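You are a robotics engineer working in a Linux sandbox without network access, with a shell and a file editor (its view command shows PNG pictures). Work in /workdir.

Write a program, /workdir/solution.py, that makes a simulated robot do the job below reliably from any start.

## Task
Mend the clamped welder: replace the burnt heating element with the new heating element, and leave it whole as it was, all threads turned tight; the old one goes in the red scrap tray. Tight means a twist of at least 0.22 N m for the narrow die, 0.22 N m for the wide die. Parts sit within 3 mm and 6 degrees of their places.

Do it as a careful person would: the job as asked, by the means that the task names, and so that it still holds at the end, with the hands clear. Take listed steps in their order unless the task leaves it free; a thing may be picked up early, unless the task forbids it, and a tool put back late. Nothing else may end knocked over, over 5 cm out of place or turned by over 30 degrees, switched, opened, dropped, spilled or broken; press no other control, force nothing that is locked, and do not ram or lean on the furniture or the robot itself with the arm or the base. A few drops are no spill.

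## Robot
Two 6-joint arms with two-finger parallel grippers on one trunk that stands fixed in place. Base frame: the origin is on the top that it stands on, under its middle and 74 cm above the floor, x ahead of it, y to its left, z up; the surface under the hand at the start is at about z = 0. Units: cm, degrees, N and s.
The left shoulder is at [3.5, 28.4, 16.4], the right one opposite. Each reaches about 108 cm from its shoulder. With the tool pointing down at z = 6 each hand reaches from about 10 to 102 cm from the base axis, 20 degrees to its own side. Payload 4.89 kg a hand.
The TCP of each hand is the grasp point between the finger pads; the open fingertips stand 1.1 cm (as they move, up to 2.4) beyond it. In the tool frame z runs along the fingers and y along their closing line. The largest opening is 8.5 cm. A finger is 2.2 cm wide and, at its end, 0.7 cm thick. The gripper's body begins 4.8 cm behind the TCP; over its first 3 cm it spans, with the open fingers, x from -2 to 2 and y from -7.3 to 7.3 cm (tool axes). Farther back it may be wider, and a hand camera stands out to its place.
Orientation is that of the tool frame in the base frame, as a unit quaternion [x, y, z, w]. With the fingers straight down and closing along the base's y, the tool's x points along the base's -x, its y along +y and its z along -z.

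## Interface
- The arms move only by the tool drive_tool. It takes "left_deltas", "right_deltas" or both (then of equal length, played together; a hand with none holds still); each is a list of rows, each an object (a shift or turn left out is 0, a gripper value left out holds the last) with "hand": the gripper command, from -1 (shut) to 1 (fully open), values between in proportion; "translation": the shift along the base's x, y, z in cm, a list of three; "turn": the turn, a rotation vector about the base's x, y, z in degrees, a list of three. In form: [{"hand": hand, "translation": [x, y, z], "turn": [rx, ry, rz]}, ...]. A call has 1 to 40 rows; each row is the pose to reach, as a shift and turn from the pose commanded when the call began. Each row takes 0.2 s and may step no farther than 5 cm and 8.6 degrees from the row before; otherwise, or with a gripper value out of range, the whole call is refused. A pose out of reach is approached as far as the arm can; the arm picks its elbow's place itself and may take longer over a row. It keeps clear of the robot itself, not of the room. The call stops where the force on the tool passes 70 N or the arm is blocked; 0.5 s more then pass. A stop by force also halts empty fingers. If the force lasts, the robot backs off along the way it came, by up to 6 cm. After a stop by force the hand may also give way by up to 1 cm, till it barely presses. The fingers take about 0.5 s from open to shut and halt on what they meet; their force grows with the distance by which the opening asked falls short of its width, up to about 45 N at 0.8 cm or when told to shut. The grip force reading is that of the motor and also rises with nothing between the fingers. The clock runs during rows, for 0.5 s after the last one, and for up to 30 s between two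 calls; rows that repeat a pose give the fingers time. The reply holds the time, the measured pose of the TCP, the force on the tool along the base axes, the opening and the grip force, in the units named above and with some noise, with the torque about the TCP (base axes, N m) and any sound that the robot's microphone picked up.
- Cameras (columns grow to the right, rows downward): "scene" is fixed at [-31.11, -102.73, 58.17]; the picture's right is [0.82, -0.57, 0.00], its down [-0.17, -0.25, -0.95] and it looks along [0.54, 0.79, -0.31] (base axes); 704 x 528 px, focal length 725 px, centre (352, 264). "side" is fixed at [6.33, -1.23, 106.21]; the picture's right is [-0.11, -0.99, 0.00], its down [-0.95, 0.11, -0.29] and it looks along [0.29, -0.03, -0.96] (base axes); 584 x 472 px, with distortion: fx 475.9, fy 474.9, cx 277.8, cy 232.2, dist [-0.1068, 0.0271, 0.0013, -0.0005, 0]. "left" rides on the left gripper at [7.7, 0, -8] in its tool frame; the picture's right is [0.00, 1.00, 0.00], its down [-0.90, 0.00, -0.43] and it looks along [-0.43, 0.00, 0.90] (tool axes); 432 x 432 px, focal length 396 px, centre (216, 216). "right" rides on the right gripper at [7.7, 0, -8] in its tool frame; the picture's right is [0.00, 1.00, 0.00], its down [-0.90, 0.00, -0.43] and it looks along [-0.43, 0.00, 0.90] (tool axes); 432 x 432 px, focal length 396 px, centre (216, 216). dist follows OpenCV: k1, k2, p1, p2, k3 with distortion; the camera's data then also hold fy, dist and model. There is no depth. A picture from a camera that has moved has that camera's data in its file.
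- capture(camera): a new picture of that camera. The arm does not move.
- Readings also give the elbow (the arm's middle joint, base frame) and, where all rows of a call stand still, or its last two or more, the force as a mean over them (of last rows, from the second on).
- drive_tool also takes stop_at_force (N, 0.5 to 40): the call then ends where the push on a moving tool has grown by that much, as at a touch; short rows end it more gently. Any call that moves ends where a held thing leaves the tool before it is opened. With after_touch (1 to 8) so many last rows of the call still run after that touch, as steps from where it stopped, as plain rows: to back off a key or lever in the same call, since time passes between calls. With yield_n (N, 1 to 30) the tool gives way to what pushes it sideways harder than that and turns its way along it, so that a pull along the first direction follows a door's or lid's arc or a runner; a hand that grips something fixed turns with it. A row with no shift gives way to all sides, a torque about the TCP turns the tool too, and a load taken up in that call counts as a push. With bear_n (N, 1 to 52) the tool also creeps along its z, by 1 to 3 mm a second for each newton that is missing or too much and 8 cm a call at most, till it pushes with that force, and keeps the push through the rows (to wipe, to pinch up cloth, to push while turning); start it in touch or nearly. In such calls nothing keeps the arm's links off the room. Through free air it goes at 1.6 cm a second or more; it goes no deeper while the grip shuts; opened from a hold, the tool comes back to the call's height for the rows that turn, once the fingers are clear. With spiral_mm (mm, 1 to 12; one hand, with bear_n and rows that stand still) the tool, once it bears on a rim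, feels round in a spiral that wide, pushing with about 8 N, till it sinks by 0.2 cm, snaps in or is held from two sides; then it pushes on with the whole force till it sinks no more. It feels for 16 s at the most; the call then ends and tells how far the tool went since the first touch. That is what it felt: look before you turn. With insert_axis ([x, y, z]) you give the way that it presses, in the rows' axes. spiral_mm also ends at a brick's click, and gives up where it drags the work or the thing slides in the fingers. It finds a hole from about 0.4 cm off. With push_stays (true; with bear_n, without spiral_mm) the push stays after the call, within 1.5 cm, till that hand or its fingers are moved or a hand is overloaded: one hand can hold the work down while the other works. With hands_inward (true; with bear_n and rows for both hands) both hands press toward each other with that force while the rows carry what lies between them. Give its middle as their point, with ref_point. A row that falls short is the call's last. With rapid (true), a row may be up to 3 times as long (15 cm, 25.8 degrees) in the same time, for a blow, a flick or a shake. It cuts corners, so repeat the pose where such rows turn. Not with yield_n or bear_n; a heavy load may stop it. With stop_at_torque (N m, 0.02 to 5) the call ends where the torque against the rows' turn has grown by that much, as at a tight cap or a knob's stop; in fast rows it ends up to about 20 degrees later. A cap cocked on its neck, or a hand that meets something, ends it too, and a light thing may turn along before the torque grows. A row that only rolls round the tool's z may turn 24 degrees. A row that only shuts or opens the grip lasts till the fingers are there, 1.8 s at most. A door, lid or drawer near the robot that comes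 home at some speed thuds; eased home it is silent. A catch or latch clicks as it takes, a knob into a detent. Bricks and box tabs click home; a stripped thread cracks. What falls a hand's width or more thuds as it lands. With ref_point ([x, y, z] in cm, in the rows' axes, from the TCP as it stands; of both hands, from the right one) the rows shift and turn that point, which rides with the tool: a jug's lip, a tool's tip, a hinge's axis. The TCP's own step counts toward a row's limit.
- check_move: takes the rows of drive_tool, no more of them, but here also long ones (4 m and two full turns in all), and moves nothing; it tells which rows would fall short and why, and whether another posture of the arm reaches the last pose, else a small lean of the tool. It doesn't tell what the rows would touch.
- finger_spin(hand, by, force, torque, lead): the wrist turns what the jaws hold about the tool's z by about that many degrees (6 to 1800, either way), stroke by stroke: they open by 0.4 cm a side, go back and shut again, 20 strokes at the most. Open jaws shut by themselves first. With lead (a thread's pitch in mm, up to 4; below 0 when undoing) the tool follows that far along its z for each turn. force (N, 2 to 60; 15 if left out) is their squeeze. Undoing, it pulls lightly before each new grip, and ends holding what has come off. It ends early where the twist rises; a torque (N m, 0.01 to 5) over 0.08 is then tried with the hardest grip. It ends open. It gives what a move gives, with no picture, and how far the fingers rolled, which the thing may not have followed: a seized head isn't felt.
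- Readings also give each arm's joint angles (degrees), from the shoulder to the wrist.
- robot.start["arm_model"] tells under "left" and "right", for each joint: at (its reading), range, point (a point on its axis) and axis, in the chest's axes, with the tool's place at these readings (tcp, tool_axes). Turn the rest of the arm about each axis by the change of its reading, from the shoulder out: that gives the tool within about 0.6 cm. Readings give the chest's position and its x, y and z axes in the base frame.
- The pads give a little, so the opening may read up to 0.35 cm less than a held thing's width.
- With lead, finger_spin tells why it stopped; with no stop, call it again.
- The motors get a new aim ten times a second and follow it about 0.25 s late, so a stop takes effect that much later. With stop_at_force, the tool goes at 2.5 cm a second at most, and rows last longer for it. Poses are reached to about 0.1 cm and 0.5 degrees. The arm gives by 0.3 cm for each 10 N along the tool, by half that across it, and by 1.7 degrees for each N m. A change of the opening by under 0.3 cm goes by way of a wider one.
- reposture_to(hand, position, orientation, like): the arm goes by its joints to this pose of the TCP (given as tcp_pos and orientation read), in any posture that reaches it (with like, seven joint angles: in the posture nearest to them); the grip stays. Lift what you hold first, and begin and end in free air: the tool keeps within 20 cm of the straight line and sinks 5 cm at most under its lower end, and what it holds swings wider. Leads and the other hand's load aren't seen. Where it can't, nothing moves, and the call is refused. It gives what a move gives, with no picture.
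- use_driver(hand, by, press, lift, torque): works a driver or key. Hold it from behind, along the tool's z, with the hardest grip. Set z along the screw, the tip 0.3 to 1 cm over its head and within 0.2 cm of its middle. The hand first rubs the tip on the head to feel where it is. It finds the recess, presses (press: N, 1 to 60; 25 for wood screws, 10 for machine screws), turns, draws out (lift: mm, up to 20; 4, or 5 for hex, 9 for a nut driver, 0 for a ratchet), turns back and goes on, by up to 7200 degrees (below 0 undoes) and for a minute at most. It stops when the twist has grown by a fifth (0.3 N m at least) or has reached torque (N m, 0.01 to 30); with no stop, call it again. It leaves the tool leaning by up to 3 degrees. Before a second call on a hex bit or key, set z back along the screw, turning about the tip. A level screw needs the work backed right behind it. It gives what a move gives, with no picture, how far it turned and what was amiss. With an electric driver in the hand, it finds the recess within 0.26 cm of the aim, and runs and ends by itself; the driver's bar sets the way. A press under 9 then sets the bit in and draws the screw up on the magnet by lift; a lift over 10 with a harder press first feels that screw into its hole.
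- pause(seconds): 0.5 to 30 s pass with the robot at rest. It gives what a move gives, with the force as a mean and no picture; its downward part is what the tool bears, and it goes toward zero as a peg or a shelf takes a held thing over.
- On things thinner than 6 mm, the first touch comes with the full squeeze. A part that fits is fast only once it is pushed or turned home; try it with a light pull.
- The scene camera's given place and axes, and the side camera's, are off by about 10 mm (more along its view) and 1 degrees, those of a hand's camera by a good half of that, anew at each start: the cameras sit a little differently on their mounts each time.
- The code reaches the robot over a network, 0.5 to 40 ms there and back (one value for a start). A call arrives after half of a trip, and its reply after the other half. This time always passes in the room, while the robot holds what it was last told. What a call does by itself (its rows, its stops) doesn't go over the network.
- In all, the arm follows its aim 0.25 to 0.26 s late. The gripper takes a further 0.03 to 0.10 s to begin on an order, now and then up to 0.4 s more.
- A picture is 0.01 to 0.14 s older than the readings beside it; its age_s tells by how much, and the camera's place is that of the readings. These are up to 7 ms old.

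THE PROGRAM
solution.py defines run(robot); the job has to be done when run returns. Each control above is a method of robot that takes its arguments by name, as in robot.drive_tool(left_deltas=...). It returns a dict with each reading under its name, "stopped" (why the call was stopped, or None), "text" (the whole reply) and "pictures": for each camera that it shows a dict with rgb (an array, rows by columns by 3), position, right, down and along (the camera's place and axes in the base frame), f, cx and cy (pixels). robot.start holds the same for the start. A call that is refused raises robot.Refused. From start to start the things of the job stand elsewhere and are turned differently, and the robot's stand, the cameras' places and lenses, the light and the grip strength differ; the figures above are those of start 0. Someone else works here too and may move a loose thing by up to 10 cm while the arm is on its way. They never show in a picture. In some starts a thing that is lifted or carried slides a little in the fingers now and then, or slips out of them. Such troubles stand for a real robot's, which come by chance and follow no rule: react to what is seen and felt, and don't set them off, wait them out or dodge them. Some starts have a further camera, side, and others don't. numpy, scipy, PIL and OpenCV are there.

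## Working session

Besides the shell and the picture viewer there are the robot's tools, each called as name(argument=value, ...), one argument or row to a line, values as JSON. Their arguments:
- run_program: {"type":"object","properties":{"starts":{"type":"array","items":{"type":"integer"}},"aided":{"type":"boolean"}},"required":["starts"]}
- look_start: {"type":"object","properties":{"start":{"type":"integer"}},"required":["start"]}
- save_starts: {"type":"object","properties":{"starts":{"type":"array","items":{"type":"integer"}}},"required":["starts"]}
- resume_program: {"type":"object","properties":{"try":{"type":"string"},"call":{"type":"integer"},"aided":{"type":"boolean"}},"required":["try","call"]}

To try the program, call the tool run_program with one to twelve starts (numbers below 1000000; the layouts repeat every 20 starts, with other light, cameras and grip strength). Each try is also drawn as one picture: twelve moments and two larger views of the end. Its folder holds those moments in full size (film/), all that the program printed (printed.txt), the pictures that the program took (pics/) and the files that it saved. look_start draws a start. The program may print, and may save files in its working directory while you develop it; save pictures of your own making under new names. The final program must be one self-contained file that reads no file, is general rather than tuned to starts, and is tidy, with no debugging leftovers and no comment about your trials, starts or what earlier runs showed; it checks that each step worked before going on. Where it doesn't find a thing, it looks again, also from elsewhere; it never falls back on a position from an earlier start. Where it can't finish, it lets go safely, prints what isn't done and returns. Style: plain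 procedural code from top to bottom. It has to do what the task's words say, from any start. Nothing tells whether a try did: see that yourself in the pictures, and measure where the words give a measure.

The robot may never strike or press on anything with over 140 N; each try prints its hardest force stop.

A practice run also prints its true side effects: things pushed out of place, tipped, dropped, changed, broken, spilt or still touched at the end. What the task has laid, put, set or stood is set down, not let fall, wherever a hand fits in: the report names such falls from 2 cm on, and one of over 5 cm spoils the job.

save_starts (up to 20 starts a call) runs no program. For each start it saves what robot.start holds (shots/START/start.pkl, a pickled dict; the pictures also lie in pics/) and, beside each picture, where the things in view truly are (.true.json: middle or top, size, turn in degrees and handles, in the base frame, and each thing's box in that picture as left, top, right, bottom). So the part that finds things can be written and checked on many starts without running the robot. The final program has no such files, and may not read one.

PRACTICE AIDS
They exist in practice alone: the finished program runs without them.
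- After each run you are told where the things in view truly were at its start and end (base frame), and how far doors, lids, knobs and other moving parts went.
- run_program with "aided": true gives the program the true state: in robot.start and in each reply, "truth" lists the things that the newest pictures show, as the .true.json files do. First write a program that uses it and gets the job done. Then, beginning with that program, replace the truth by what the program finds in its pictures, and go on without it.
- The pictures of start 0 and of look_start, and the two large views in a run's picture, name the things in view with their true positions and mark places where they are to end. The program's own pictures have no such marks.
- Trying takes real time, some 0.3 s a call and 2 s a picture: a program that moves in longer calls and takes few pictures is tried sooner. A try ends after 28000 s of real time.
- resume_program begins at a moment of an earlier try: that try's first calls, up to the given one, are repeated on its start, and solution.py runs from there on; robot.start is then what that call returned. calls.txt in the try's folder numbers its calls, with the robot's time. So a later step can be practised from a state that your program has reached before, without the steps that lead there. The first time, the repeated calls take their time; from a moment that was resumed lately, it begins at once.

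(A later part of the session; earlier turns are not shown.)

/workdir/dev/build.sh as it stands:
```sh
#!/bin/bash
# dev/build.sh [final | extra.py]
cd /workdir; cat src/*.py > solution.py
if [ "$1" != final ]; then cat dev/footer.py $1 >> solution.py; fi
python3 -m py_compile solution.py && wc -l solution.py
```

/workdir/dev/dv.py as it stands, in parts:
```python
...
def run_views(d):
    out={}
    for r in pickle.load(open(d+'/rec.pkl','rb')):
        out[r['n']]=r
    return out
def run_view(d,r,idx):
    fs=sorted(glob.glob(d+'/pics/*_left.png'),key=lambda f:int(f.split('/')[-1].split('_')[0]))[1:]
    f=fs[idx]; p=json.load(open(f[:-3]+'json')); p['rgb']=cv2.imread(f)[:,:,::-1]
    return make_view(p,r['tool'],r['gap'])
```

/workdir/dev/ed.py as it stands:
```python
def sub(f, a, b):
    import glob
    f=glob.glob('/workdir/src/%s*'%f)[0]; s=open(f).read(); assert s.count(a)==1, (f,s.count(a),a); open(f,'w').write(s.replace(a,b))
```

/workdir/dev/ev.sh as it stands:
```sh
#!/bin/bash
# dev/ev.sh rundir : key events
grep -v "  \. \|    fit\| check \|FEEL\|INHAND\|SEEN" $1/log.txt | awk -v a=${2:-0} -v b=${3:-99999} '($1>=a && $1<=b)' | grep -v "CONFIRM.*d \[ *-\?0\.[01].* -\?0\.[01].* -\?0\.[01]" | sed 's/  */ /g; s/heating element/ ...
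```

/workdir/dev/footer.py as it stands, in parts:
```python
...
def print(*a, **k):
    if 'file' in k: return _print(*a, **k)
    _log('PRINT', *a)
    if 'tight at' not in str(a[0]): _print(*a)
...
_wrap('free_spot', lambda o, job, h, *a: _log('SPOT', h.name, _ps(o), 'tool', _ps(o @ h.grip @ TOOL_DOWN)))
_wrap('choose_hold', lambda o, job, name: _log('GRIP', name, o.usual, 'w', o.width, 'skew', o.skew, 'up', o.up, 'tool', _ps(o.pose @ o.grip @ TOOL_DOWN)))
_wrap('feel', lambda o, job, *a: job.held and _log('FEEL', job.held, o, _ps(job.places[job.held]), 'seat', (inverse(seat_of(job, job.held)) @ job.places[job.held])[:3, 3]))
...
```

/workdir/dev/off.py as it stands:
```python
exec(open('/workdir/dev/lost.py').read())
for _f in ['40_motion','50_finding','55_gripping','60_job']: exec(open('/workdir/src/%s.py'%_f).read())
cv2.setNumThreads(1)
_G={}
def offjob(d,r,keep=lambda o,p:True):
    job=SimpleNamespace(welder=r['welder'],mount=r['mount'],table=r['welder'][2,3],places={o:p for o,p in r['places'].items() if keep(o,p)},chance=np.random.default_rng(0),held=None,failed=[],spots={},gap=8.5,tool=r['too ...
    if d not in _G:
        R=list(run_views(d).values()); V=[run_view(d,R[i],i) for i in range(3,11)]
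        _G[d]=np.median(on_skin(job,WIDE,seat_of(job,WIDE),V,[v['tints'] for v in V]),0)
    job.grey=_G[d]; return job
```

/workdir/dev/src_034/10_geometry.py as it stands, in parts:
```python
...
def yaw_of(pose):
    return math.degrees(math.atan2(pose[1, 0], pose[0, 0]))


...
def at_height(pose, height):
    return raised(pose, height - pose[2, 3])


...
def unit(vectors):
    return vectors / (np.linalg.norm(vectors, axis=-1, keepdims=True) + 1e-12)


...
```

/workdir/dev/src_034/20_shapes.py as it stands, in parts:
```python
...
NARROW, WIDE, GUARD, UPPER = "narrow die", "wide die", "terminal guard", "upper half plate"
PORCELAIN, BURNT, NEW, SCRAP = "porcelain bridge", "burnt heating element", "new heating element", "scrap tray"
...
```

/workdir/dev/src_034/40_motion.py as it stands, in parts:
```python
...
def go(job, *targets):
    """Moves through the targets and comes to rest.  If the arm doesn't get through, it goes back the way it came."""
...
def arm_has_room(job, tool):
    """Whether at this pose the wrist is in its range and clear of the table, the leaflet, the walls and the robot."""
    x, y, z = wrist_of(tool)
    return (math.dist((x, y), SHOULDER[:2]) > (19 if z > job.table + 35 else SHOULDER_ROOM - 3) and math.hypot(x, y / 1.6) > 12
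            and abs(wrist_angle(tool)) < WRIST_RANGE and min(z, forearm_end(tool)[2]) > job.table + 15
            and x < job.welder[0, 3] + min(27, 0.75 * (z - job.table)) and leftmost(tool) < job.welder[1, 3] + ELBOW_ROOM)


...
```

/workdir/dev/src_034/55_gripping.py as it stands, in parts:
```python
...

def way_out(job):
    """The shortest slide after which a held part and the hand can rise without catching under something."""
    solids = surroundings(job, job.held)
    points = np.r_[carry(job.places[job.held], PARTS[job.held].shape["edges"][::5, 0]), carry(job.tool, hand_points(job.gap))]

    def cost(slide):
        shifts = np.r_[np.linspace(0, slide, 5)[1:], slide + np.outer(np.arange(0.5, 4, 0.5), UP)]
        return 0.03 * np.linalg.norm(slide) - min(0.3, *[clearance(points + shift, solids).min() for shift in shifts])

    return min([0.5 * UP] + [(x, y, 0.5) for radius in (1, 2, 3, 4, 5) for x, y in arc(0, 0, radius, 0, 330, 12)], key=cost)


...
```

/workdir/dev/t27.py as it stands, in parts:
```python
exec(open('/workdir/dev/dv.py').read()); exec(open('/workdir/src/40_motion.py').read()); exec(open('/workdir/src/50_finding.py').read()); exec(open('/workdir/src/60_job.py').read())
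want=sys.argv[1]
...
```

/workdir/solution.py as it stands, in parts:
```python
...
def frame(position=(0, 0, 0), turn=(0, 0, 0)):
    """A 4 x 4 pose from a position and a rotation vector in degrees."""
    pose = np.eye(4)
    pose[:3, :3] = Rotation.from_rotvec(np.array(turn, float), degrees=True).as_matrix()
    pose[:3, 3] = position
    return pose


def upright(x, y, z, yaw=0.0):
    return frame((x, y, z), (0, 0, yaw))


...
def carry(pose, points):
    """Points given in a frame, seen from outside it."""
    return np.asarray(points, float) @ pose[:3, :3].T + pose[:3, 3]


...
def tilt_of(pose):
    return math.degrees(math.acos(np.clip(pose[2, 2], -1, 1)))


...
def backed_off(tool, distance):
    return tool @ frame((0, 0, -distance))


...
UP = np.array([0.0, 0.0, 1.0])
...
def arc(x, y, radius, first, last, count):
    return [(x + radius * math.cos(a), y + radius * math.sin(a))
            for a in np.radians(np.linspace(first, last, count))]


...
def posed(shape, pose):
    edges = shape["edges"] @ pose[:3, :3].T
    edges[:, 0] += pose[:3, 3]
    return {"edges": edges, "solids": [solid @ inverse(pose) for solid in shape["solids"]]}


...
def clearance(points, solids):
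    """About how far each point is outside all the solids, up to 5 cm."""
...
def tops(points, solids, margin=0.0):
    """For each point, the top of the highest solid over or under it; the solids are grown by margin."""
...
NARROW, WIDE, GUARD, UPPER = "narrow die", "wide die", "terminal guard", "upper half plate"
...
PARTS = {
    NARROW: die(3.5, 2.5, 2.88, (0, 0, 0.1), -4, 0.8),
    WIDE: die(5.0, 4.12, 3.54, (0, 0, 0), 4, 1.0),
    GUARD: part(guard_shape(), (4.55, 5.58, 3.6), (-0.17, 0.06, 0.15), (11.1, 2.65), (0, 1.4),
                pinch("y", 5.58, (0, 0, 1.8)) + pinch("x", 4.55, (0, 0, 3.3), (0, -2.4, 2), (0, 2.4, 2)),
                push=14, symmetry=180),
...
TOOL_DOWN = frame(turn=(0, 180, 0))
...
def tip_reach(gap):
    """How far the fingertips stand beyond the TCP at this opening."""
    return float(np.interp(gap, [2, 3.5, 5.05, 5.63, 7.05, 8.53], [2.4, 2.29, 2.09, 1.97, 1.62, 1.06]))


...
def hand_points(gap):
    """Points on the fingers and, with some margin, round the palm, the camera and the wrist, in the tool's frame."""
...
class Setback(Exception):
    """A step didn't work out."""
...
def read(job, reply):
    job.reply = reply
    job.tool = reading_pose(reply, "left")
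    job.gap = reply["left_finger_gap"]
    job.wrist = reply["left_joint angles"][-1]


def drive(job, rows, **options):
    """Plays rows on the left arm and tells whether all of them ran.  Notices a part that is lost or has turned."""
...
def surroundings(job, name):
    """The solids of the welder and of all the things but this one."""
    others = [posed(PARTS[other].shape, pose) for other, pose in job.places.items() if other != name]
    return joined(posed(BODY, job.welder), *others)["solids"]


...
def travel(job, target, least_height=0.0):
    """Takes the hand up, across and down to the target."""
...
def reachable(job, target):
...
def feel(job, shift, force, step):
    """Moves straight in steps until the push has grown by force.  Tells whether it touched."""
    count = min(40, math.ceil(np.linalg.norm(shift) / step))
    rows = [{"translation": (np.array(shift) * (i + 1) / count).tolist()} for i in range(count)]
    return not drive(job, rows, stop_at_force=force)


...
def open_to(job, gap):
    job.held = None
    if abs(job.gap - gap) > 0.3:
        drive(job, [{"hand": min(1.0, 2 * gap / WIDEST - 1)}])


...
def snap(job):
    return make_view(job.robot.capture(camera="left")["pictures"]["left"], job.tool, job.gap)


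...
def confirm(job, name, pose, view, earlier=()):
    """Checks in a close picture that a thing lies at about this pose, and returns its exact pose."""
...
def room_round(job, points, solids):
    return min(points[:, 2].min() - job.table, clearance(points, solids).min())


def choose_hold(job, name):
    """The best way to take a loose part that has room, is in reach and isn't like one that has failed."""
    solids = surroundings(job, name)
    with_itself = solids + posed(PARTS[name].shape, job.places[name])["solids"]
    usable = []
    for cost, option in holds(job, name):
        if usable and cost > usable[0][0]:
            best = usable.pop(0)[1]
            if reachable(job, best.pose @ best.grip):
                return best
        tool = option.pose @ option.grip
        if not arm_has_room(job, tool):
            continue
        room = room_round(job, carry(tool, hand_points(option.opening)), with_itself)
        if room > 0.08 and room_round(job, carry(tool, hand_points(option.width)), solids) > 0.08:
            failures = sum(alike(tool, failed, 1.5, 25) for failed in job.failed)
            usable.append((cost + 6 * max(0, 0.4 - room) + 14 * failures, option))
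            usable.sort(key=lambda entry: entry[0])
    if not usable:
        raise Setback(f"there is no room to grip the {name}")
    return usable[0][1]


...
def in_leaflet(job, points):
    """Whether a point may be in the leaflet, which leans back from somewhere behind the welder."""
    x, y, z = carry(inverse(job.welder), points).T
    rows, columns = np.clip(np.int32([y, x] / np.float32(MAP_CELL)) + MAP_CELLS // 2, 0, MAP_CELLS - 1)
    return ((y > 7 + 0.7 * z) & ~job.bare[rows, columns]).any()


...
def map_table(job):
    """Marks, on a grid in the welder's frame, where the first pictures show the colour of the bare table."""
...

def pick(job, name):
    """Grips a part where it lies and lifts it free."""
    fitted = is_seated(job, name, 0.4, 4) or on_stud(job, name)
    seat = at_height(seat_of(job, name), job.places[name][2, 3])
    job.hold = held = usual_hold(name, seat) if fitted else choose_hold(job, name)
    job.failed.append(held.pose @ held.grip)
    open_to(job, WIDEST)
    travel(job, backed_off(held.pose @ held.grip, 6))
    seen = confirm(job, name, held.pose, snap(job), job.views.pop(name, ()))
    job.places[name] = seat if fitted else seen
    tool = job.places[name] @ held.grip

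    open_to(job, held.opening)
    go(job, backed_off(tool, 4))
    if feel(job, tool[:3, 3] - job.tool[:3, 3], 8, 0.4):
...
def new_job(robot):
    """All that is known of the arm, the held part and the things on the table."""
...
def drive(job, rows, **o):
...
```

```bash
cd /workdir; cat dev/x5.py; echo ----; cat dev/x6.py; echo ----; cat dev/ed.py; cat dev/lost.py | head -40; sed -n '215,222p' runs/034_start140/calls.txt | cut -c1-200; dev/ev.sh runs/034_start141 | grep -v "RECOG\|SPOT" | tail -45 | cut -c1-150
```

```text
def _run(robot):
    robot.start = {**robot.start, "pictures": robot.capture(camera="left")["pictures"]}; job = new_job(robot); job.welder = None
    _print('z0', job.tool[:3, 3], job.gap, list(robot.start))
    drive(job, [{}] * 4, bear_n=12)
    _print('pressed', job.tool[:3, 3], job.reply['left_ft_force'])
    for r, t in ((0.08, 0.4), (0.15, 0.8)):
        rows = [{"translation": [r * math.cos(a), r * math.sin(a), 0], "turn": [0, 0, t * math.sin(2 * a + 1)]} for a in np.radians(np.arange(0, 720, 45))] + [{}] * 2
        drive(job, rows, bear_n=12)
        _print('wiggled', r, job.tool[:3, 3], turn_of(job.tool @ TOOL_DOWN), job.reply['left_ft_force'], job.reply['left_wrist_torque'], job.reply['stopped'])
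    job.held_width = job.gap
    open_to(job, 6.8); drive(job, [{'translation': [0, 0, 3]}, {'translation': [0, 0, 6]}])
    snap(job); _print(_tr(UPPER), _tr(NEW))
----

def _run(robot):
    robot.start = {**robot.start, "pictures": robot.capture(camera="left")["pictures"]}; job = new_job(robot); job.welder = None
    _print('z0', job.tool[:3, 3], job.gap)
    for n, r, t in ((5, 0.1, 0.4), (8, 0.13, 0.7)):
        rows = [{"translation": [r * math.cos(a), r * math.sin(a), 0], "turn": [0, 0, t * math.sin(2 * a + 1)]} for a in np.radians(np.arange(0, 720, 45))] + [{}] * 2
        drive(job, rows, bear_n=n)
        snap(job)
        _print('wiggled', n, job.tool[:3, 3], turn_of(job.tool @ TOOL_DOWN), job.reply['left_ft_force'], job.reply['left_wrist_torque'], job.reply['stopped'], _tr(NEW))
    job.held_width = job.gap
    open_to(job, 6.0); drive(job, [{'translation': [0, 0, 3]}, {'translation': [0, 0, 6]}])
    snap(job); _print(_tr(NEW))
----
def sub(f, a, b):
    import glob
    f=glob.glob('/workdir/src/%s*'%f)[0]; s=open(f).read(); assert s.count(a)==1, (f,s.count(a),a); open(f,'w').write(s.replace(a,b))
exec(open('/workdir/dev/dv.py').read())
import re
def cases(pat='runs/022_start*'):
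    out=[]
    for d in sorted(glob.glob('/workdir/'+pat)):
        R=run_views(d); idx={n:i for i,n in enumerate(R)}
        for l in open(d+'/log.txt'):
            m=re.search(r'LOST (.*) \[([\d, ]+)\] (T|None)',l)
            if m: 
                ns=eval(m.group(2)); out.append(dict(d=d,name=m.group(1),rs=[R[n] for n in ns],idx=[idx[n] for n in ns]))
    return out
def views_of(c): return [run_view(c['d'],r,i) for r,i in zip(c['rs'],c['idx'])]
215 388.4 s drive_tool
216 389.5 s drive_tool
217 390.2 s drive_tool
218 391.6 s drive_tool
219 393.3 s drive_tool
220 394.6 s drive_tool
221 394.7 s check_move
222 398.6 s drive_tool
 148 265.3 LOCATE narrow die [26.38 -4.02 1.77] y-80.3 t90.0 T [26.4, -2.5, 1.8] y0.0 t90 z[-0.6, 4.1]
 149 265.3 GRIP narrow die False w 3.5 skew 0.0 up [-0.17 0. 0.99] tool [26.38 -1.6 2.75] y89.8 t45.0
 151 285.0 CONFIRM narrow die [26.38 -4.02 1.77] y-90.2 t90.0 d [-0. 0. -0.] T [26.4, -2.5, 1.8] y0.0 t90 z[-0.6, 4.1]
 185 339.3 LOCATE narrow die [23.22 -2.88 -0.03] y-90.1 t0.5 T [23.2, -2.8, 1.5] y157.0 t0 z[0.0, 2.9]
 186 339.3 GRIP narrow die True w 3.5 skew 0.0 up [0. 0. 1.] tool [23.19 -2.89 3.06] y-90.1 t0.5
 189 359.7 confirm RAISED the narrow die isn't where it was
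 189 359.7 PRINT setback: the narrow die isn't where it was
 208 383.8 LOCATE narrow die [15.62 -3.52 -0. ] y-90.1 t0.1 T [15.6, -3.5, 1.5] y154.0 t0 z[0.0, 2.9]
 209 383.8 GRIP narrow die True w 3.5 skew 0.0 up [0. 0. 1.] tool [15.63 -3.52 3.09] y-90.1 t0.1
 212 403.1 CONFIRM narrow die [15.65 -3.52 0.01] y-90.1 t0.3 d [0. 0.03 0.01] T [15.6, -3.5, 1.5] y154.0 t0 z[0.0, 2.9]
 232 429.0 DONE narrow die park
 290 534.2 DONE wide die park
 308 559.6 DONE terminal guard park
 327 585.4 DONE upper half plate park
 345 610.7 CONFIRM porcelain bridge [ 16.7 -14.07 -0.03] y-90.2 t0.1 d [ 0.01 -0. -0.03] T [16.7, -14.0, 0.6] y-90.0 t0 z[0.0, 1.2]
 345 610.7 DONE porcelain bridge park
 362 631.6 LOCATE scrap tray [31.17 19.02 -0.12] y-84.3 t0.8 T [31.2, 19.1, 1.1] y-84.0 t0 z[0.0, 2.2]
 373 654.8 DROP burnt  at 3.4
 375 656.7 PRINT setback: the burnt  slipped out of the fingers
 395 680.1 LOCATE scrap tray [31.16 19.03 -0.13] y-84.2 t0.9 T [31.2, 19.1, 1.1] y-84.0 t0 z[0.0, 2.2]
 412 702.7 LOCATE burnt  [37.68 -4.21 4.21] y-89.7 t0.2 T [37.7, -4.1, 5.1] y-90.0 t0 z[4.1, 6.1]
 413 702.7 GRIP burnt  True w 4.78 skew 0.0 up [0. 0. 1.] tool [ 37.72 -11.86 6.71] y-89.7 t0.2
 416 727.3 CONFIRM burnt  [37.68 -4.2 4.21] y-89.6 t0.2 d [-0. 0. -0.] T [37.7, -4.1, 5.1] y-90.0 t0 z[4.1, 6.1]
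 426 745.5 CONFIRM scrap tray [31.17 19.03 -0.12] y-84.2 t1.4 d [0. 0.01 0. ] T [31.2, 19.1, 1.1] y-84.0 t0 z[0.0, 2.2]
 435 759.1 CONFIRM burnt  [31.13 19.02 0.43] y-84.3 t0.2 d [ 0. -0.05 0.04] T [31.1, 19.1, 1.3] y-84.0 t0 z[0.3, 2.3]
 435 759.1 DONE burnt  scrap
 452 779.6 LOCATE new  [46. 13.85 0.34] y-84.3 t3.7 T [46.0, 13.9, 1.2] y-84.0 t5 z[-0.1, 2.5]
 453 779.6 GRIP new  True w 4.78 skew 0.0 up [0. 0. 1.] tool [46.92 6.23 2.74] y-84.3 t3.7
 456 811.0 CONFIRM new  [46.01 13.85 0.36] y-84.3 t3.8 d [0. 0.01 0.01] T [46.0, 13.9, 1.2] y-84.0 t5 z[-0.1, 2.5]
 475 849.6 DONE new  fit_part
 476 849.6 GRIP porcelain bridge True w 4.4 skew 0.0 up [0. 0. 1.] tool [ 16.69 -14.46 2.34] y-90.2 t0.1
 494 876.6 CONFIRM porcelain bridge [ 38.22 -14.28 4.54] y-90.1 t0.2 d [-0. 0.02 0.04] T [38.2, -14.3, 5.1] y-90.0 t0 z[4.5, 5.7]
 494 876.6 DONE porcelain bridge fit_part
 495 876.6 GRIP upper half plate True w 5.6 skew 0.0 up [0. 0. 1.] tool [26.39 -5.03 2.22] y-90.1 t0.0
 520 914.2 CONFIRM upper half plate [38.21 -3.13 4.23] y-90.1 t0.1 d [0.04 0. 0.04] T [38.2, -3.1, 4.8] y-90.0 t0 z[4.2, 5.4]
 520 914.2 DONE upper half plate fit_part
 521 914.2 GRIP terminal guard True w 5.58 skew 0.0 up [0. 0. 1.] tool [ 26.12 -18.51 3.32] y-90.0 t0.2
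 540 942.5 DONE terminal guard fit_part
 541 942.5 GRIP wide die True w 5.0 skew 0.0 up [0. 0. 1.] tool [16.66 -6.89 3.1 ] y-90.1 t0.2
 591 1040.7 PRINT wide die: tight at 0.53 N m
 594 1043.8 DONE wide die screw_on
 595 1043.8 GRIP narrow die True w 3.5 skew 0.0 up [0. 0. 1.] tool [20.13 7.93 3.12] y-90.1 t0.2
 647 1143.6 PRINT narrow die: tight at 0.40 N m
 650 1146.6 DONE narrow die screw_on
 651 1148.2 PRINT The welder is mended.
```

```bash
cd /workdir; grep -h "DROP\|setback\|GRIP.*False" runs/034_start{141,142,147,150}/log.txt | sed 's/  */ /g' | cut -c1-170; cat dev/x4.py | head -40; cat dev/dv.py | head -40
```

```text
 89 166.3 DROP narrow die at 3.5
 91 168.2 PRINT setback: the narrow die slipped out of the fingers
 113 196.7 GRIP narrow die False w 3.5 skew 0.0 up [-1. -0. -0.] tool [30. 0.98 2.75] y20.0 t40.5
 149 265.3 GRIP narrow die False w 3.5 skew 0.0 up [-0.17 0. 0.99] tool [26.38 -1.6 2.75] y89.8 t45.0
 189 359.7 PRINT setback: the narrow die isn't where it was
 373 654.8 DROP burnt heating element at 3.4
 375 656.7 PRINT setback: the burnt heating element slipped out of the fingers
 89 161.6 DROP narrow die at 3.5
 91 163.3 PRINT setback: the narrow die slipped out of the fingers
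 113 191.8 GRIP narrow die False w 3.5 skew 0.0 up [-1. -0. -0.] tool [27.09 -0.13 2.79] y60.7 t39.7
 149 259.6 GRIP narrow die False w 3.5 skew 0.0 up [-0.17 0. 0.99] tool [26.27 0.45 2.72] y90.4 t45.0
 350 607.2 DROP burnt heating element at 8.9
 352 609.1 PRINT setback: the burnt heating element slipped out of the fingers
 391 658.6 GRIP burnt heating element False w 3.98 skew 0.0 up [-0. -0. -1.] tool [29.86 1.91 4.01] y66.8 t0.9
 462 819.5 DROP porcelain bridge at 3.2
 464 821.4 PRINT setback: the porcelain bridge slipped out of the fingers
 485 844.3 GRIP porcelain bridge False w 1.4 skew 0.0 up [ 0. 0. -1.] tool [ 31.29 -18.11 3.3 ] y-13.1 t18.0
 89 164.1 DROP narrow die at 1.8
 91 165.9 PRINT setback: the narrow die slipped out of the fingers
 224 408.3 DROP upper half plate at 10.3
 226 410.1 PRINT setback: the upper half plate slipped out of the fingers
 319 563.1 DROP burnt heating element at 5.4
 321 564.9 PRINT setback: the burnt heating element slipped out of the fingers
 362 623.8 GRIP burnt heating element False w 0.52 skew 0.0 up [0. 0. 1.] tool [25.3 -8.81 7.9 ] y-12.0 t16.5

def _run(robot):
    job = new_job(robot); stow_right_arm(job)
    _print(job.reply['right_tcp_pos'], job.reply['right_joint angles'], job.reply['right_elbow'], job.reply['stopped'])
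    job.welder = upright(28.2, 7, 0, -90)
    go(job, upright(36, 10, 20, -90) @ TOOL_DOWN)
    out = open('map.txt', 'w')
    for y in range(8, -50, -4):
        line = '%4d ' % y
        for x in range(6, 44, 4):
            for yaw in (-90, 0):
                t = upright(x, y, 3, yaw) @ TOOL_DOWN
                poses = course(job.tool, at_height(t, 12.5), np.zeros(3), 14, 30)
                r = job.robot.check_move(left_deltas=rows_through(job.tool, [*poses, t]))['text']
                line += 'o' if 'every row' in r else 'a' if 'another posture' in r else 'X'
            line += ' '
        _print(line)
    out.close()
import pickle,glob,sys,time
for _f in ['src/00_head.py','src/10_geometry.py','src/20_shapes.py','src/30_vision.py']: exec(open('/workdir/'+_f).read())
np.set_printoptions(precision=2,suppress=True,linewidth=200)
def load(path,gap=8.5):
    p=pickle.load(open(path,'rb')); T=np.eye(4); T[:3,3],T[:3,:3]=p['left']
    p['right']=np.cross(p['down'],p['along'])
    v=make_view(p,T,gap); v['truth']={t['name']:t for t in (p['truth'] or []) if 'centre' in t}; return v
def overlay(v,items,mount,sc=2,crop=None):
    im=cv2.resize(v['rgb'][:,:,::-1],None,fx=sc,fy=sc,interpolation=cv2.INTER_CUBIC)
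    for shape,pose in items:
        P,px,n,off,m=match_edges(shape,pose,v,mount,1.0)
        for q,w in zip(px,m):
            c=((q+0.5)*sc-0.5)
            cv2.circle(im,(int(c[0]*16),int(c[1]*16)),14,(0,255,0) if w>0.5 else (255,0,255),-1,cv2.LINE_AA,4)
    return im
def sheet(ims,cols,out='/workdir/dev/v1.png'):
    ims=list(ims)
    H=max(i.shape[0] for i in ims); W=max(i.shape[1] for i in ims)
    ims=[cv2.copyMakeBorder(i,0,H-i.shape[0],0,W-i.shape[1],0) for i in ims]
    while len(ims)%cols: ims.append(np.zeros_like(ims[0]))
    cv2.imwrite(out,np.vstack([np.hstack(ims[r:r+cols]) for r in range(0,len(ims),cols)]))
RUNS=sorted(glob.glob('/workdir/runs/01[56]_*'))
def true_welder(v):
    c=v['truth']['upper half plate']['centre']; return upright(c[0],c[1],0,-90)
import json
def run_views(d):
    out={}
    for r in pickle.load(open(d+'/rec.pkl','rb')):
        out[r['n']]=r
    return out
def run_view(d,r,idx):
    fs=sorted(glob.glob(d+'/pics/*_left.png'),key=lambda f:int(f.split('/')[-1].split('_')[0]))[1:]
    f=fs[idx]; p=json.load(open(f[:-3]+'json')); p['rgb']=cv2.imread(f)[:,:,::-1]
    return make_view(p,r['tool'],r['gap'])
```

```bash
cd /workdir; cat > /tmp/e.py <<'EOF'
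exec(open('/workdir/dev/ed.py').read())
sub('55', '''    if not usable:
        raise Setback(f"there is no room to grip the {name}")
    return usable[0][1]
''', '''    return usable[0][1] if usable else None


def choose_drag(job, name):
    """For a part with no room for a grip: the pose of the shut fingers on top of it, and a slide that gains room."""
    thing, pose, solids = PARTS[name], job.places[name], surroundings(job, name)
    points = carry(pose, np.r_[[thing.middle], thing.skin])

    def gain(slide):
        rooms = [clearance(points + share * slide, solids).min() for share in np.linspace(0, 1, 9)]
        return rooms[-1] - 0.1 * np.linalg.norm(slide) + 10 * min(0, min(rooms) - min(0, rooms[0]))

    def room(tool):
        rooms = [room_round(job, carry(tool, hand_points(0)) + share * slide, solids) for share in (0, 0.5, 1)]
        return min(0.5, *rooms) - 0.005 * tilt_of(tool @ TOOL_DOWN)

    slides = [np.array((x, y, 0)) for radius in (3, 5, 8) for x, y in arc(0, 0, radius, 0, 345, 24)]
    slide = max((slide for slide in slides if not in_leaflet(job, points + slide)), key=gain, default=slides[12])
    points[:, 2] = tops(points, posed(thing.shape, pose)["solids"])
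    top = min(points[points[:, 2] > job.table], key=lambda point: math.dist(point[:2], points[0, :2]))
    tools = [upright(*top, yaw) @ frame(turn=lean) @ TOOL_DOWN @ frame(-tip_reach(0) * UP) for yaw in range(0, 360, 30)
             for lean in [(0, 0, 0), (25, 0, 0), (-25, 0, 0), (0, 25, 0), (0, 45, 0)]]
    for tool in sorted(tools, key=room, reverse=True):
        if room(tool) > -0.15 and reachable(job, tool) and reachable(job, frame(slide) @ tool):
            return tool, slide
    raise Setback(f"there is no room to get at the {name}")
''')
sub('55', "is in reach and isn't like one that has failed.\"\"\"", "is in reach and isn't like one that has failed, if any.\"\"\"")
sub('60', '''def pick(job, name):
    """Grips a part where it lies and lifts it free."""
''', '''def drag_clear(job, name):
    """Presses the shut fingertips on a part and slides it to where there is room to grip it."""
    tool, slide = choose_drag(job, name)
    travel(job, backed_off(tool, 6))
    confirm(job, name, job.places[name], snap(job), job.views.pop(name, ()))
    open_to(job, 0)
    feel(job, 8 * tool[:3, 2], 5, 0.4)
    drive(job, [{"translation": (share * slide).tolist()} for share in np.linspace(0, 1, 24)], bear_n=10)
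    job.places[name] = frame(slide) @ job.places[name]


def pick(job, name):
    """Grips a part where it lies and lifts it free."""
''')
sub('60', '''    job.failed.append(held.pose @ held.grip)
''', '''    if held is None:
        drag_clear(job, name)
        raise Setback(f"the {name} had to be slid clear")
    job.failed.append(held.pose @ held.grip)
''')
EOF
python3 /tmp/e.py
sed -i "s/^_wrap('choose_hold', lambda o, job, name: _log/_wrap('choose_drag', lambda o, job, name: _log('DRAG', name, _ps(o[0] @ TOOL_DOWN), o[1]))\n_wrap('choose_hold', lambda o, job, name: o and _log/" dev/footer.py
cat > dev/mkres.py <<'EOF'
# usage: mkres.py rundir call 'python statements using job'  -> builds solution.py for a resumed run
exec(open('/workdir/dev/off.py').read())
import base64, zlib, os
d, n, code = '/workdir/' + sys.argv[1], int(sys.argv[2]), sys.argv[3]
R = list(run_views(d).values()); r = [q for q in R if q['n'] <= n][-1]
job = offjob(d, r); job.survey = [run_view(d, R[i], i) for i in range(3)]; map_table(job)
st = dict(welder=job.welder, mount=job.mount, table=job.table, places=job.places, grey=job.grey, bare=job.bare)
blob = base64.b64encode(zlib.compress(pickle.dumps(st))).decode()
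open('/tmp/xr.py', 'w').write('''
import base64, zlib
def _run(robot):
    robot.start = {**robot.start, "pictures": robot.capture(camera="left")["pictures"]}; job = new_job(robot)
    job.__dict__.update(_pk.loads(zlib.decompress(base64.b64decode(%r)))); job.strokes = {NARROW: 7, WIDE: 7}
''' % blob + ''.join('    ' + l + '\n' for l in code.split('\n')))
os.system('/workdir/dev/build.sh /tmp/xr.py')
EOF
python3 dev/mkres.py runs/034_start140 237 'job.places[UPPER] = upright(31.7, -3, 0, -90)
locate(job, UPPER); move_part(job, UPPER, park)'
```

```text
1734 solution.py
```

resume_program(
  try="runs/034_start140",
  call=220,
  aided=true,
)

```text
start 140: the program ran to its end; ended at 671 s after 131 calls; force stops 0; side effects: none; picture: runs/035_start140/film.png
truly, at the start (base frame, cm): new heating element middle [47.5, -4.2, 0.9], turned -87.0 degrees; upper half plate middle [38.2, -3.0, 4.8], turned -90.0 degrees; terminal guard middle [38.2, -14.1, 4.4], turned -90.0 degrees; narrow die middle [38.2, 1.0, 6.9], turned -90.0 degrees; wide die middle [38.2, -7.0, 7.2], turned -90.0 degrees; red scrap tray top [28.7, 21.5, 0.4], turned -90.0 degrees; leaflet middle [63.1, -2.0, 13.3], turned -90.0 degrees
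truly, at the end (base frame, cm): new heating element middle [47.5, -4.2, 0.9], turned -87.0 degrees; upper half plate middle [26.2, -2.9, 0.6], turned -90.0 degrees; terminal guard middle [26.2, -16.5, 1.8], turned -90.0 degrees; narrow die middle [17.3, 0.9, 1.5], turned -172.0 degrees; wide die middle [16.7, -7.0, 1.8], turned -168.0 degrees; burnt heating element middle [38.2, -5.3, 4.7], turned -90.0 degrees; red scrap tray middle [28.7, 21.5, 1.1], turned -90.0 degrees; leaflet middle [63.1, -2.0, 13.3], turned -90.0 degrees
setback: the upper half plate had to be slid clear
setback: the upper half plate had to be slid clear
t=671
```

```bash
cd /workdir; dev/ev.sh runs/035_start140 | grep -v RECOG; grep -A9 DRAG runs/035_start140/log.txt | grep -v "fit\|check" | cut -c1-250
```

```text
 18 413.7 LOCATE upper half plate [31.73 -3.04 0.57] y-89.5 t7.8 T [31.7, -3.0, 1.1] y-89.0 t9 z[0.0, 2.2]
 20 413.7 DRAG upper half plate [31.65 -3.04 4.17] y0.0 t0.0 [-5. 0. 0.]
 22 440.4 CONFIRM upper half plate [31.75 -3.03 0.6 ] y-89.5 t8.8 d [-0. 0.02 0.03] T [31.7, -3.0, 1.1] y-89.0 t9 z[0.0, 2.2]
 25 453.6 PRINT setback: the upper half plate had to be slid clear
 45 478.8 LOCATE upper half plate [31.47 -3. 0.52] y-87.8 t10.1 T [31.4, -3.0, 1.1] y-88.0 t10 z[0.0, 2.1]
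 47 478.8 DRAG upper half plate [31.37 -3. 4.12] y0.0 t0.0 [-5. 0. 0.]
 49 504.0 CONFIRM upper half plate [31.47 -3. 0.52] y-87.7 t10.4 d [-0. 0. 0.] T [31.4, -3.0, 1.1] y-88.0 t10 z[0.0, 2.1]
 52 517.0 PRINT setback: the upper half plate had to be slid clear
 72 542.3 LOCATE upper half plate [31.38 -3. 0.5 ] y-87.2 t9.8 T [31.3, -3.0, 1.1] y-87.0 t9 z[0.0, 2.1]
 73 542.3 GRIP upper half plate False w 5.6 skew 0.0 up [0. 0. 1.] tool [30.65 2.87 2.99] y-94.0 t36.5
 76 570.0 CONFIRM upper half plate [31.38 -3.01 0.5 ] y-87.1 t9.9 d [ 0. 0.01 -0. ] T [31.3, -3.0, 1.1] y-87.0 t9 z[0.0, 2.1]
 84 585.1 SPOT upper half plate [26.14 -3.06 0.04] y90.0 t0.0 tool [26.14 -8.95 2.6 ] y90.0 t35.0
 110 626.9 LOCATE upper half plate [26.06 -3.09 0.04] y90.5 t0.6 T [26.1, -3.0, 0.6] y90.0 t0 z[0.0, 1.2]
 111 626.9 GRIP upper half plate True w 5.6 skew 0.0 up [0. 0. 1.] tool [26.04 -3.08 2.22] y90.5 t0.6
 113 642.8 CONFIRM upper half plate [26.08 -3.09 0.04] y90.5 t0.7 d [-0.01 -0.02 -0. ] T [26.1, -3.0, 0.6] y90.0 t0 z[0.0, 1.2]
 121 655.3 SPOT upper half plate [26.14 -3.06 0.04] y-90.0 t0.0 tool [26.14 -3.06 2.22] y-90.0 t0.0
 131 671.1 DONE upper half plate park
  20  413.7 DRAG upper half plate [31.65 -3.04  4.17] y0.0 t0.0 [-5.  0.  0.]
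  21  440.4   . 19 {'translation': [-0.14, 6.94, -14.5], 'turn': [-0.13, 0.13, -89.92]} {} [31.58, -2.96, 10.1] F [0.3, 0.9, -0.2] T [-0.01, -0.01, 0.02] g 8.52 0.0 j 45.6 
  22  440.4 CONFIRM upper half plate [31.75 -3.03  0.6 ] y-89.5 t8.8 d [-0.    0.02  0.03] T [31.7, -3.0, 1.1] y-89.0 t9 z[0.0, 2.2]
  23  444.3   . 1 {'hand': -1.0} {} [31.57, -2.95, 10.1] F [0.2, -0.6, -0.2] T [-0.04, -0.01, 0.0] g 0.01 23.4 j 45.6 
  24  448.2   . 20 {'translation': [0.0, 0.0, -8.0]} {'stop_at_force': 5} [31.67, -2.96, 4.25] F [0.0, -0.1, 1.0] T [0.03, 0.02, -0.02] g 0.01 23.5 j 45.6 stopped in row 17 (left hand): the force on the tool changed by as much as was asked; the 
  25  453.6   . 24 {'translation': [-5.0, 0.0, 0.0]} {'bear_n': 10} [26.64, -2.98, 2.72] F [0.2, 0.8, -0.7] T [0.03, -0.02, 0.0] g 0.01 23.2 j 49.8 
  25  453.6 PRINT setback: the upper half plate had to be slid clear
  26  455.1   . 5 {'translation': [-0.0, 0.01, 9.8], 'turn': [-0.0, -0.0, -0.0]} {} [26.9, -3.03, 12.48] F [0.1, -0.2, -0.4] T [-0.01, -0.03, -0.02] g 0.01 22.9 j 49.6 
--
  47  478.8 DRAG upper half plate [31.37 -3.    4.12] y0.0 t0.0 [-5.  0.  0.]
  48  504.0   . 19 {'translation': [4.63, 7.04, -14.58], 'turn': [-0.25, -0.0, -89.92]} {} [31.63, -3.13, 10.03] F [0.9, 0.5, 0.0] T [-0.02, 0.0, 0.03] g 8.5 0.1 j 45.5 
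  49  504.0 CONFIRM upper half plate [31.47 -3.    0.52] y-87.7 t10.4 d [-0.  0.  0.] T [31.4, -3.0, 1.1] y-88.0 t10 z[0.0, 2.1]
  50  507.8   . 1 {'hand': -1.0} {} [31.63, -3.13, 10.03] F [0.3, 0.0, 0.4] T [0.0, -0.01, 0.03] g 0.0 26.5 j 45.5 
  51  511.6   . 20 {'translation': [0.0, 0.0, -8.0]} {'stop_at_force': 5} [31.49, -3.01, 4.27] F [0.5, -0.5, 1.4] T [-0.03, 0.0, -0.04] g 0.0 27.1 j 45.5 stopped in row 17 (left hand): the force on the tool changed by as much as was asked; the 
  52  517.0   . 24 {'translation': [-5.0, 0.0, 0.0]} {'bear_n': 10} [26.45, -2.98, 2.56] F [0.7, -0.4, 0.2] T [-0.02, 0.02, 0.0] g 0.0 26.3 j 49.9 
  52  517.0 PRINT setback: the upper half plate had to be slid clear
  53  518.5   . 5 {'translation': [0.02, 0.01, 9.97], 'turn': [0.0, -0.0, 0.0]} {} [26.43, -2.99, 12.54] F [-0.4, 0.7, 0.0] T [-0.01, 0.0, 0.01] g 0.0 26.1 j 49.9 
```

```bash
cd /workdir; for d in runs/02[1236]_* runs/031_* runs/033_* runs/034_*; do [ -f $d/log.txt ] && awk -v d=$d '/DROP/{drop=$1} /PRINT setback/{ if (!(drop && $1-drop<4)) {printf "%s %s:", d, $1; for(i=5;i<=NF;i++) printf " %s",$i; print ""}}' $d/log.txt; done | grep "slipped\|turned\|shifted\|askew" | sed 's/runs.//' | head -70
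```

```text
021_start45 145: the wide die slipped out of the fingers
021_start47 150: the wide die slipped out of the fingers
021_start48 335: the burnt heating element slipped out of the fingers
021_start50 88: the narrow die slipped out of the fingers
026_start116 315: the porcelain bridge has shifted in the fingers
026_start119 155: the wide die slipped out of the fingers
031_start130 90: the narrow die slipped out of the fingers
031_start138 402: the porcelain bridge has shifted in the fingers
033_start140 128: the narrow die slipped out of the fingers
033_start146 370: the narrow die slipped out of the fingers
033_start146 742: the porcelain bridge has shifted in the fingers
033_start146 829: the porcelain bridge has shifted in the fingers
033_start147 205: the porcelain bridge has shifted in the fingers
033_start147 289: the porcelain bridge has shifted in the fingers
034_start140 183: the upper half plate slipped out of the fingers
```

```bash
cd /workdir; cat > /tmp/e.py <<'EOF'
exec(open('/workdir/dev/ed.py').read())
s=open('/workdir/src/55_gripping.py').read()
a=s.index('def choose_drag'); b=s.index('def way_out')
s=s[:a]+'''def choose_push(job, name):
    """For a part with no room for a grip: the pose of the shut fingers beside it, and a push that gains room."""
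    thing, solids = PARTS[name], surroundings(job, name)
    shape, middle = posed(thing.shape, job.places[name]), carry(job.places[name], thing.middle)
    points, pushes = shape["edges"][::5, 0], []
    for (point, _, *normals), length in product(shape["edges"][::len(points) // 40 + 1], (4, 7)):
        side, top = sorted(normals, key=lambda normal: abs(normal[2]))
        if abs(side[2]) < 0.4 and top[2] > -0.2:
            push = -length * unit(side * (1, 1, 0))
            rooms = [clearance(points + share * push, solids).min() for share in np.linspace(0, 1, 9)]
            jam = max(0, min(0, rooms[0]) - min(rooms)) + in_leaflet(job, points + push)
            lever = abs(np.cross(point - middle, side)[2])
            pushes.append((10 * jam + 0.1 * (length + lever) - rooms[-1], point, push))
    for _, point, push in sorted(pushes, key=lambda entry: entry[0]):
        tip = at_height(frame(point - 1.4 * unit(push)), max(job.table + 0.3, point[2] - 0.6 * thing.size[2]))
        for lean, yaw in product([(0, 0, 0), (0, 25, 0), (25, 0, 0), (-25, 0, 0), (0, 45, 0)], range(0, 360, 90)):
            heading = upright(0, 0, 0, math.degrees(math.atan2(push[1], push[0])) + yaw)
            tool = backed_off(tip @ heading @ frame(turn=lean) @ TOOL_DOWN, tip_reach(0))
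            hand = carry(tool, hand_points(0))
            free = room_round(job, hand, solids + shape["solids"]) > 0.08 and room_round(job, hand + push, solids) > 0.08
            if free and reachable(job, tool) and reachable(job, frame(push) @ tool):
                return tool, push
    raise Setback(f"there is no room to get at the {name}")


'''+s[b:]
open('/workdir/src/55_gripping.py','w').write(s)
s=open('/workdir/src/60_job.py').read()
a=s.index('def drag_clear'); b=s.index('def pick')
s=s[:a]+'''def push_clear(job, name):
    """Pushes a part, with the shut fingertips, to where there is room to grip it."""
    tool, push = choose_push(job, name)
    travel(job, backed_off(tool, 6))
    confirm(job, name, job.places[name], snap(job), job.views.pop(name, ()))
    open_to(job, 0)
    if not feel(job, (tool - job.tool)[:3, 3], 5, 0.4):
        feel(job, push, 10, 0.4)
        go(job, frame(-0.5 * unit(push)) @ job.tool)


'''+s[b:]
s=s.replace("drag_clear(job, name)","push_clear(job, name)").replace("had to be slid clear","had to be pushed clear")
open('/workdir/src/60_job.py','w').write(s)
EOF
python3 /tmp/e.py; sed -i "s/choose_drag/choose_push/" dev/footer.py
cat > dev/t76.py <<'EOF'
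exec(open('/workdir/dev/off.py').read())
def reachable(job,t):
    x,y=t[:2,3]
    return arm_has_room(job,t) and math.dist((x,y),(6,42))>26 and y>-29 and math.hypot(x,y)>12
for d,n,name in (('034_start140',257,UPPER),('034_start144',344,PORCELAIN)):
    d='/workdir/runs/'+d; R=list(run_views(d).values()); r=[q for q in R if q['n']<=n][-1]; job=offjob(d,r)
    job.survey=[run_view(d,R[i],i) for i in range(3)]; map_table(job)
    t=time.time(); tool,push=choose_push(job,name)
    print(name,job.places[name][:3,3],yaw_of(job.places[name]),carry(tool,tip_reach(0)*UP),yaw_of(tool@TOOL_DOWN),tilt_of(tool@TOOL_DOWN),push,time.time()-t)
EOF
python3 dev/t76.py
```

```text
upper half plate [31.78 -3.03  0.59] -89.61082945384938 [34.75  5.11  1.44] 126.73351164394471 24.99999999999999 [-3.21 -2.39 -0.  ] 1.3407871723175049
porcelain bridge [ 31.11 -15.25   0.04] -138.91552290569462 [ 31.67 -12.76   0.53] -138.91552290569462 0.0 [-5.28 -4.6  -0.  ] 0.9000113010406494
```

```bash
cd /workdir; cat > /tmp/e.py <<'EOF'
exec(open('/workdir/dev/ed.py').read())
sub('55','''            rooms = [clearance(points + share * push, solids).min() for share in np.linspace(0, 1, 9)]
            jam = max(0, min(0, rooms[0]) - min(rooms)) + in_leaflet(job, points + push)
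            lever = abs(np.cross(point - middle, side)[2])
            pushes.append((10 * jam + 0.1 * (length + lever) - rooms[-1], point, push))
''','''            rooms = np.array([clearance(points + share * push, solids) for share in np.linspace(0, 1, 13)])
            jam = (np.minimum(rooms[0], 0.5) - rooms).max() + in_leaflet(job, points + push)
            lever = abs(np.cross(point - middle, side)[2])
            pushes.append((4 * jam + 0.1 * (length + lever) - rooms[-1].min(), point, push))
''')
EOF
python3 /tmp/e.py; python3 dev/t76.py; python3 dev/mkres.py runs/034_start140 237 'job.places[UPPER] = upright(31.7, -3, 0, -90)
locate(job, UPPER); move_part(job, UPPER, park)'
```

```text
upper half plate [31.78 -3.03  0.59] -89.61082945384938 [34.75  5.11  1.44] 126.73351164394471 24.99999999999999 [-3.21 -2.39 -0.  ] 1.641045093536377
porcelain bridge [ 31.11 -15.25   0.04] -138.91552290569462 [ 31.67 -12.76   0.53] -138.91552290569462 0.0 [-5.28 -4.6  -0.  ] 1.4802255630493164
1734 solution.py
```

resume_program(
  try="runs/034_start140",
  call=220,
  aided=true,
)

```text
start 140: the program ran to its end; ended at 532 s after 74 calls; force stops 0; side effects: none; picture: runs/036_start140/film.png
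truly, at the start (base frame, cm): new heating element middle [47.5, -4.2, 0.9], turned -87.0 degrees; upper half plate middle [38.2, -3.0, 4.8], turned -90.0 degrees; terminal guard middle [38.2, -14.1, 4.4], turned -90.0 degrees; narrow die middle [38.2, 1.0, 6.9], turned -90.0 degrees; wide die middle [38.2, -7.0, 7.2], turned -90.0 degrees; red scrap tray top [28.7, 21.5, 0.4], turned -90.0 degrees; leaflet middle [63.1, -2.0, 13.3], turned -90.0 degrees
truly, at the end (base frame, cm): upper half plate middle [26.2, -3.2, 0.6], turned -90.0 degrees; terminal guard middle [26.2, -16.6, 1.8], turned -91.0 degrees; narrow die middle [17.3, 0.9, 1.5], turned -172.0 degrees; wide die middle [16.7, -7.0, 1.8], turned -168.0 degrees; burnt heating element middle [38.2, -5.3, 4.7], turned -90.0 degrees; red scrap tray top [28.7, 21.5, 0.4], turned -90.0 degrees; red scrap tray middle [28.7, 21.5, 1.1], turned -90.0 degrees; leaflet middle [63.1, -2.0, 13.3], turned -90.0 degrees
setback: the upper half plate had to be pushed clear
t=532
```

```bash
cd /workdir; dev/ev.sh runs/036_start140 | grep -v RECOG; grep -A9 DRAG runs/036_start140/log.txt | grep -v "fit\|check" | cut -c1-250;  python3 dev/mkres.py runs/034_start144 344 'locate(job, PORCELAIN); move_part(job, PORCELAIN, fit_part)'
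```

```text
 18 413.9 LOCATE upper half plate [31.74 -3.03 0.57] y-89.5 t7.8 T [31.7, -3.0, 1.1] y-89.0 t9 z[0.0, 2.2]
 20 413.9 DRAG upper half plate [34.16 5.93 3.52] y-143.3 t25.0 [-3.21 -2.39 -0. ]
 27 455.7 PRINT setback: the upper half plate had to be pushed clear
 47 480.6 LOCATE upper half plate [29.81 -5.43 0.49] y-77.0 t7.4 T [29.8, -5.4, 1.1] y-77.0 t9 z[0.0, 2.1]
 48 480.6 GRIP upper half plate True w 5.6 skew 0.0 up [0. 0. 1.] tool [29.54 -5.47 2.65] y-77.0 t7.4
 65 520.8 SPOT upper half plate [26.14 -3.06 0.04] y-90.0 t0.0 tool [26.14 -3.06 2.22] y-90.0 t0.0
 74 532.3 DONE upper half plate park
  20  413.9 DRAG upper half plate [34.16  5.93  3.52] y-143.3 t25.0 [-3.21 -2.39 -0.  ]
  21  439.9   . 22 {'translation': [0.58, 11.26, 0.0], 'turn': [19.9, 5.92, -145.59]} {} [32.26, 1.28, 24.74] F [0.3, 0.9, -0.2] T [-0.01, -0.01, 0.02] g 8.52 0.0 j -8.0 
  22  444.8   . 22 {'translation': [0.34, 6.65, -15.76], 'turn': [-1.61, -10.01, -86.51]} {} [32.7, 7.94, 9.01] F [0.2, -0.6, -0.2] T [0.01, 0.01, 0.02] g 8.52 0.2 j -113.6 
  23  444.8 CONFIRM upper half plate [31.76 -3.04  0.56] y-89.4 t8.9 d [ 0.01  0.01 -0.01] T [31.7, -3.0, 1.1] y-89.0 t9 z[0.0, 2.2]
  24  448.5   . 1 {'hand': -1.0} {} [32.69, 7.95, 9.0] F [-0.4, 0.1, -0.3] T [-0.02, 0.03, 0.03] g 0.02 26.4 j -113.6 
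  25  452.2   . 16 {'translation': [1.47, -2.02, -5.48]} {'stop_at_force': 5} [34.16, 6.01, 3.53] F [0.2, 0.8, -0.7] T [0.03, -0.02, 0.0] g 0.02 26.5 j -111.9 
  26  454.8   . 10 {'translation': [-3.21, -2.39, -0.0]} {'stop_at_force': 10} [30.88, 3.51, 3.47] F [0.5, 0.4, -0.3] T [0.0, -0.02, -0.02] g 0.02 26.2 j -105.6 
  27  455.7   . 2 {'translation': [0.4, 0.3, 0.0], 'turn': [-0.0, 0.0, 0.0]} {} [31.25, 3.73, 3.51] F [0.2, 0.2, -0.7] T [0.03, 0.0, 0.0] g 0.02 26.3 j -106.3 
1733 solution.py
```

resume_program(
  try="runs/034_start144",
  call=307,
  aided=true,
)

```text
start 144: the program ran to its end; ended at 726 s after 112 calls; force stops 0; side effects: none; picture: runs/037_start144/film.png
truly, at the start (base frame, cm): new heating element middle [42.6, 16.8, 1.9], turned 68.0 degrees; upper half plate middle [38.2, -3.0, 4.8], turned -90.0 degrees; terminal guard middle [38.2, -14.1, 4.4], turned -90.0 degrees; narrow die middle [38.2, 1.0, 6.9], turned -90.0 degrees; wide die middle [38.2, -7.0, 7.2], turned -90.0 degrees; red scrap tray top [28.7, 21.5, 0.4], turned -90.0 degrees; leaflet middle [61.3, -0.7, 13.3], turned -91.0 degrees; red scrap tray middle [28.7, 21.5, 1.1], turned -90.0 degrees
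truly, at the end (base frame, cm): new heating element middle [38.2, -5.4, 4.7], turned -90.0 degrees; upper half plate middle [26.2, -3.1, 0.6], turned -90.0 degrees; porcelain bridge middle [38.2, -14.2, 5.1], turned -90.0 degrees; terminal guard middle [22.3, -18.1, 1.8], turned -85.0 degrees; narrow die middle [17.1, 1.0, 1.5], turned -170.0 degrees; wide die middle [16.7, -7.0, 1.8], turned -166.0 degrees; burnt heating element middle [28.8, 21.5, 1.3], turned -90.0 degrees; red scrap tray top [28.7, 21.5, 0.4], turned -90.0 degrees; leaflet middle [61.3, -0.7, 13.3], turned -91.0 degrees; red scrap tray middle [28.7, 21.5, 1.1], turned -90.0 degrees
setback: the porcelain bridge had to be pushed clear
t=726
```

```bash
cd /workdir; dev/ev.sh runs/037_start144 | grep -v RECOG; grep -A9 DRAG runs/037_start144/log.txt | grep -v "fit\|check" | cut -c1-250
```

```text
 18 555.5 LOCATE porcelain bridge [ 31.14 -15.24 -0.03] y-139.7 t3.1 T [31.1, -15.3, 0.6] y-140.0 t180 z[0.0, 1.2]
 20 555.5 DRAG porcelain bridge [ 31.71 -12.77 2.87] y-139.7 t0.0 [-5.34 -4.53 -0. ]
 27 590.3 PRINT setback: the porcelain bridge had to be pushed clear
 47 614.1 LOCATE porcelain bridge [ 29.57 -18.4 0.02] y-83.4 t1.2 T [29.6, -18.4, 0.6] y-83.0 t180 z[0.0, 1.2]
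 48 614.1 GRIP porcelain bridge False w 1.4 skew 0.0 up [-0. -0. 1.] tool [ 30.93 -18.19 2.88] y6.6 t1.2
 50 630.1 CONFIRM porcelain bridge [ 29.57 -18.4 0.03] y-83.3 t1.1 d [ 0. -0. 0.01] T [29.6, -18.4, 0.6] y-83.0 t180 z[0.0, 1.2]
 59 644.3 SPOT porcelain bridge [ 16.65 -17.46 -0. ] y-90.0 t0.0 tool [ 18.05 -17.46 2.85] y-0.0 t0.0
 62 648.0 SPOT porcelain bridge [ 16.65 -23.96 -0. ] y-90.0 t0.0 tool [ 18.05 -23.96 2.85] y-0.0 t0.0
 85 675.2 LOCATE porcelain bridge [ 16.74 -23.86 -0.02] y-90.8 t1.2 T [16.8, -23.9, 0.6] y-91.0 t180 z[0.0, 1.2]
 86 675.2 GRIP porcelain bridge True w 4.4 skew 0.0 up [0. 0. 1.] tool [ 16.69 -24.22 2.36] y-90.8 t1.2
 112 726.2 DONE porcelain bridge fit_part
  20  555.5 DRAG porcelain bridge [ 31.71 -12.77   2.87] y-139.7 t0.0 [-5.34 -4.53 -0.  ]
  21  575.2   . 22 {'translation': [0.42, 6.64, 0.0], 'turn': [-0.09, 0.07, -163.14]} {} [31.53, -15.41, 24.75] F [0.7, 0.0, 0.7] T [-0.04, 0.01, -0.02] g 8.53 0.1 j -19.1 
  22  578.7   . 15 {'translation': [0.17, 2.72, -15.78], 'turn': [0.03, 0.02, -66.74]} {} [31.71, -12.72, 8.99] F [0.5, -0.2, 0.8] T [0.0, -0.03, 0.0] g 8.53 0.1 j -87.5 
  23  578.7 CONFIRM porcelain bridge [ 31.07 -15.26  -0.01] y-139.7 t0.2 d [ 0.06 -0.03  0.02] T [31.1, -15.3, 0.6] y-140.0 t180 z[0.0, 1.2]
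  24  581.6   . 1 {'hand': -1.0} {} [31.71, -12.71, 9.0] F [-0.1, -0.5, 1.3] T [0.03, 0.0, 0.02] g 0.0 27.3 j -87.5 
  25  585.3   . 16 {'translation': [0.0, -0.06, -6.13]} {'stop_at_force': 5} [31.73, -12.71, 2.88] F [0.0, -0.8, -0.4] T [-0.01, -0.03, -0.02] g 0.0 27.3 j -87.5 
  26  589.4   . 18 {'translation': [-5.34, -4.53, -0.0]} {'stop_at_force': 10} [26.41, -17.28, 2.88] F [-0.2, -1.0, 0.9] T [0.01, 0.02, 0.02] g 0.0 27.7 j -80.8 
  27  590.3   . 2 {'translation': [0.38, 0.32, 0.0], 'turn': [0.0, 0.0, -0.0]} {} [26.77, -16.96, 2.9] F [0.4, 0.3, 0.5] T [-0.02, -0.03, -0.01] g 0.0 27.1 j -81.3 
```

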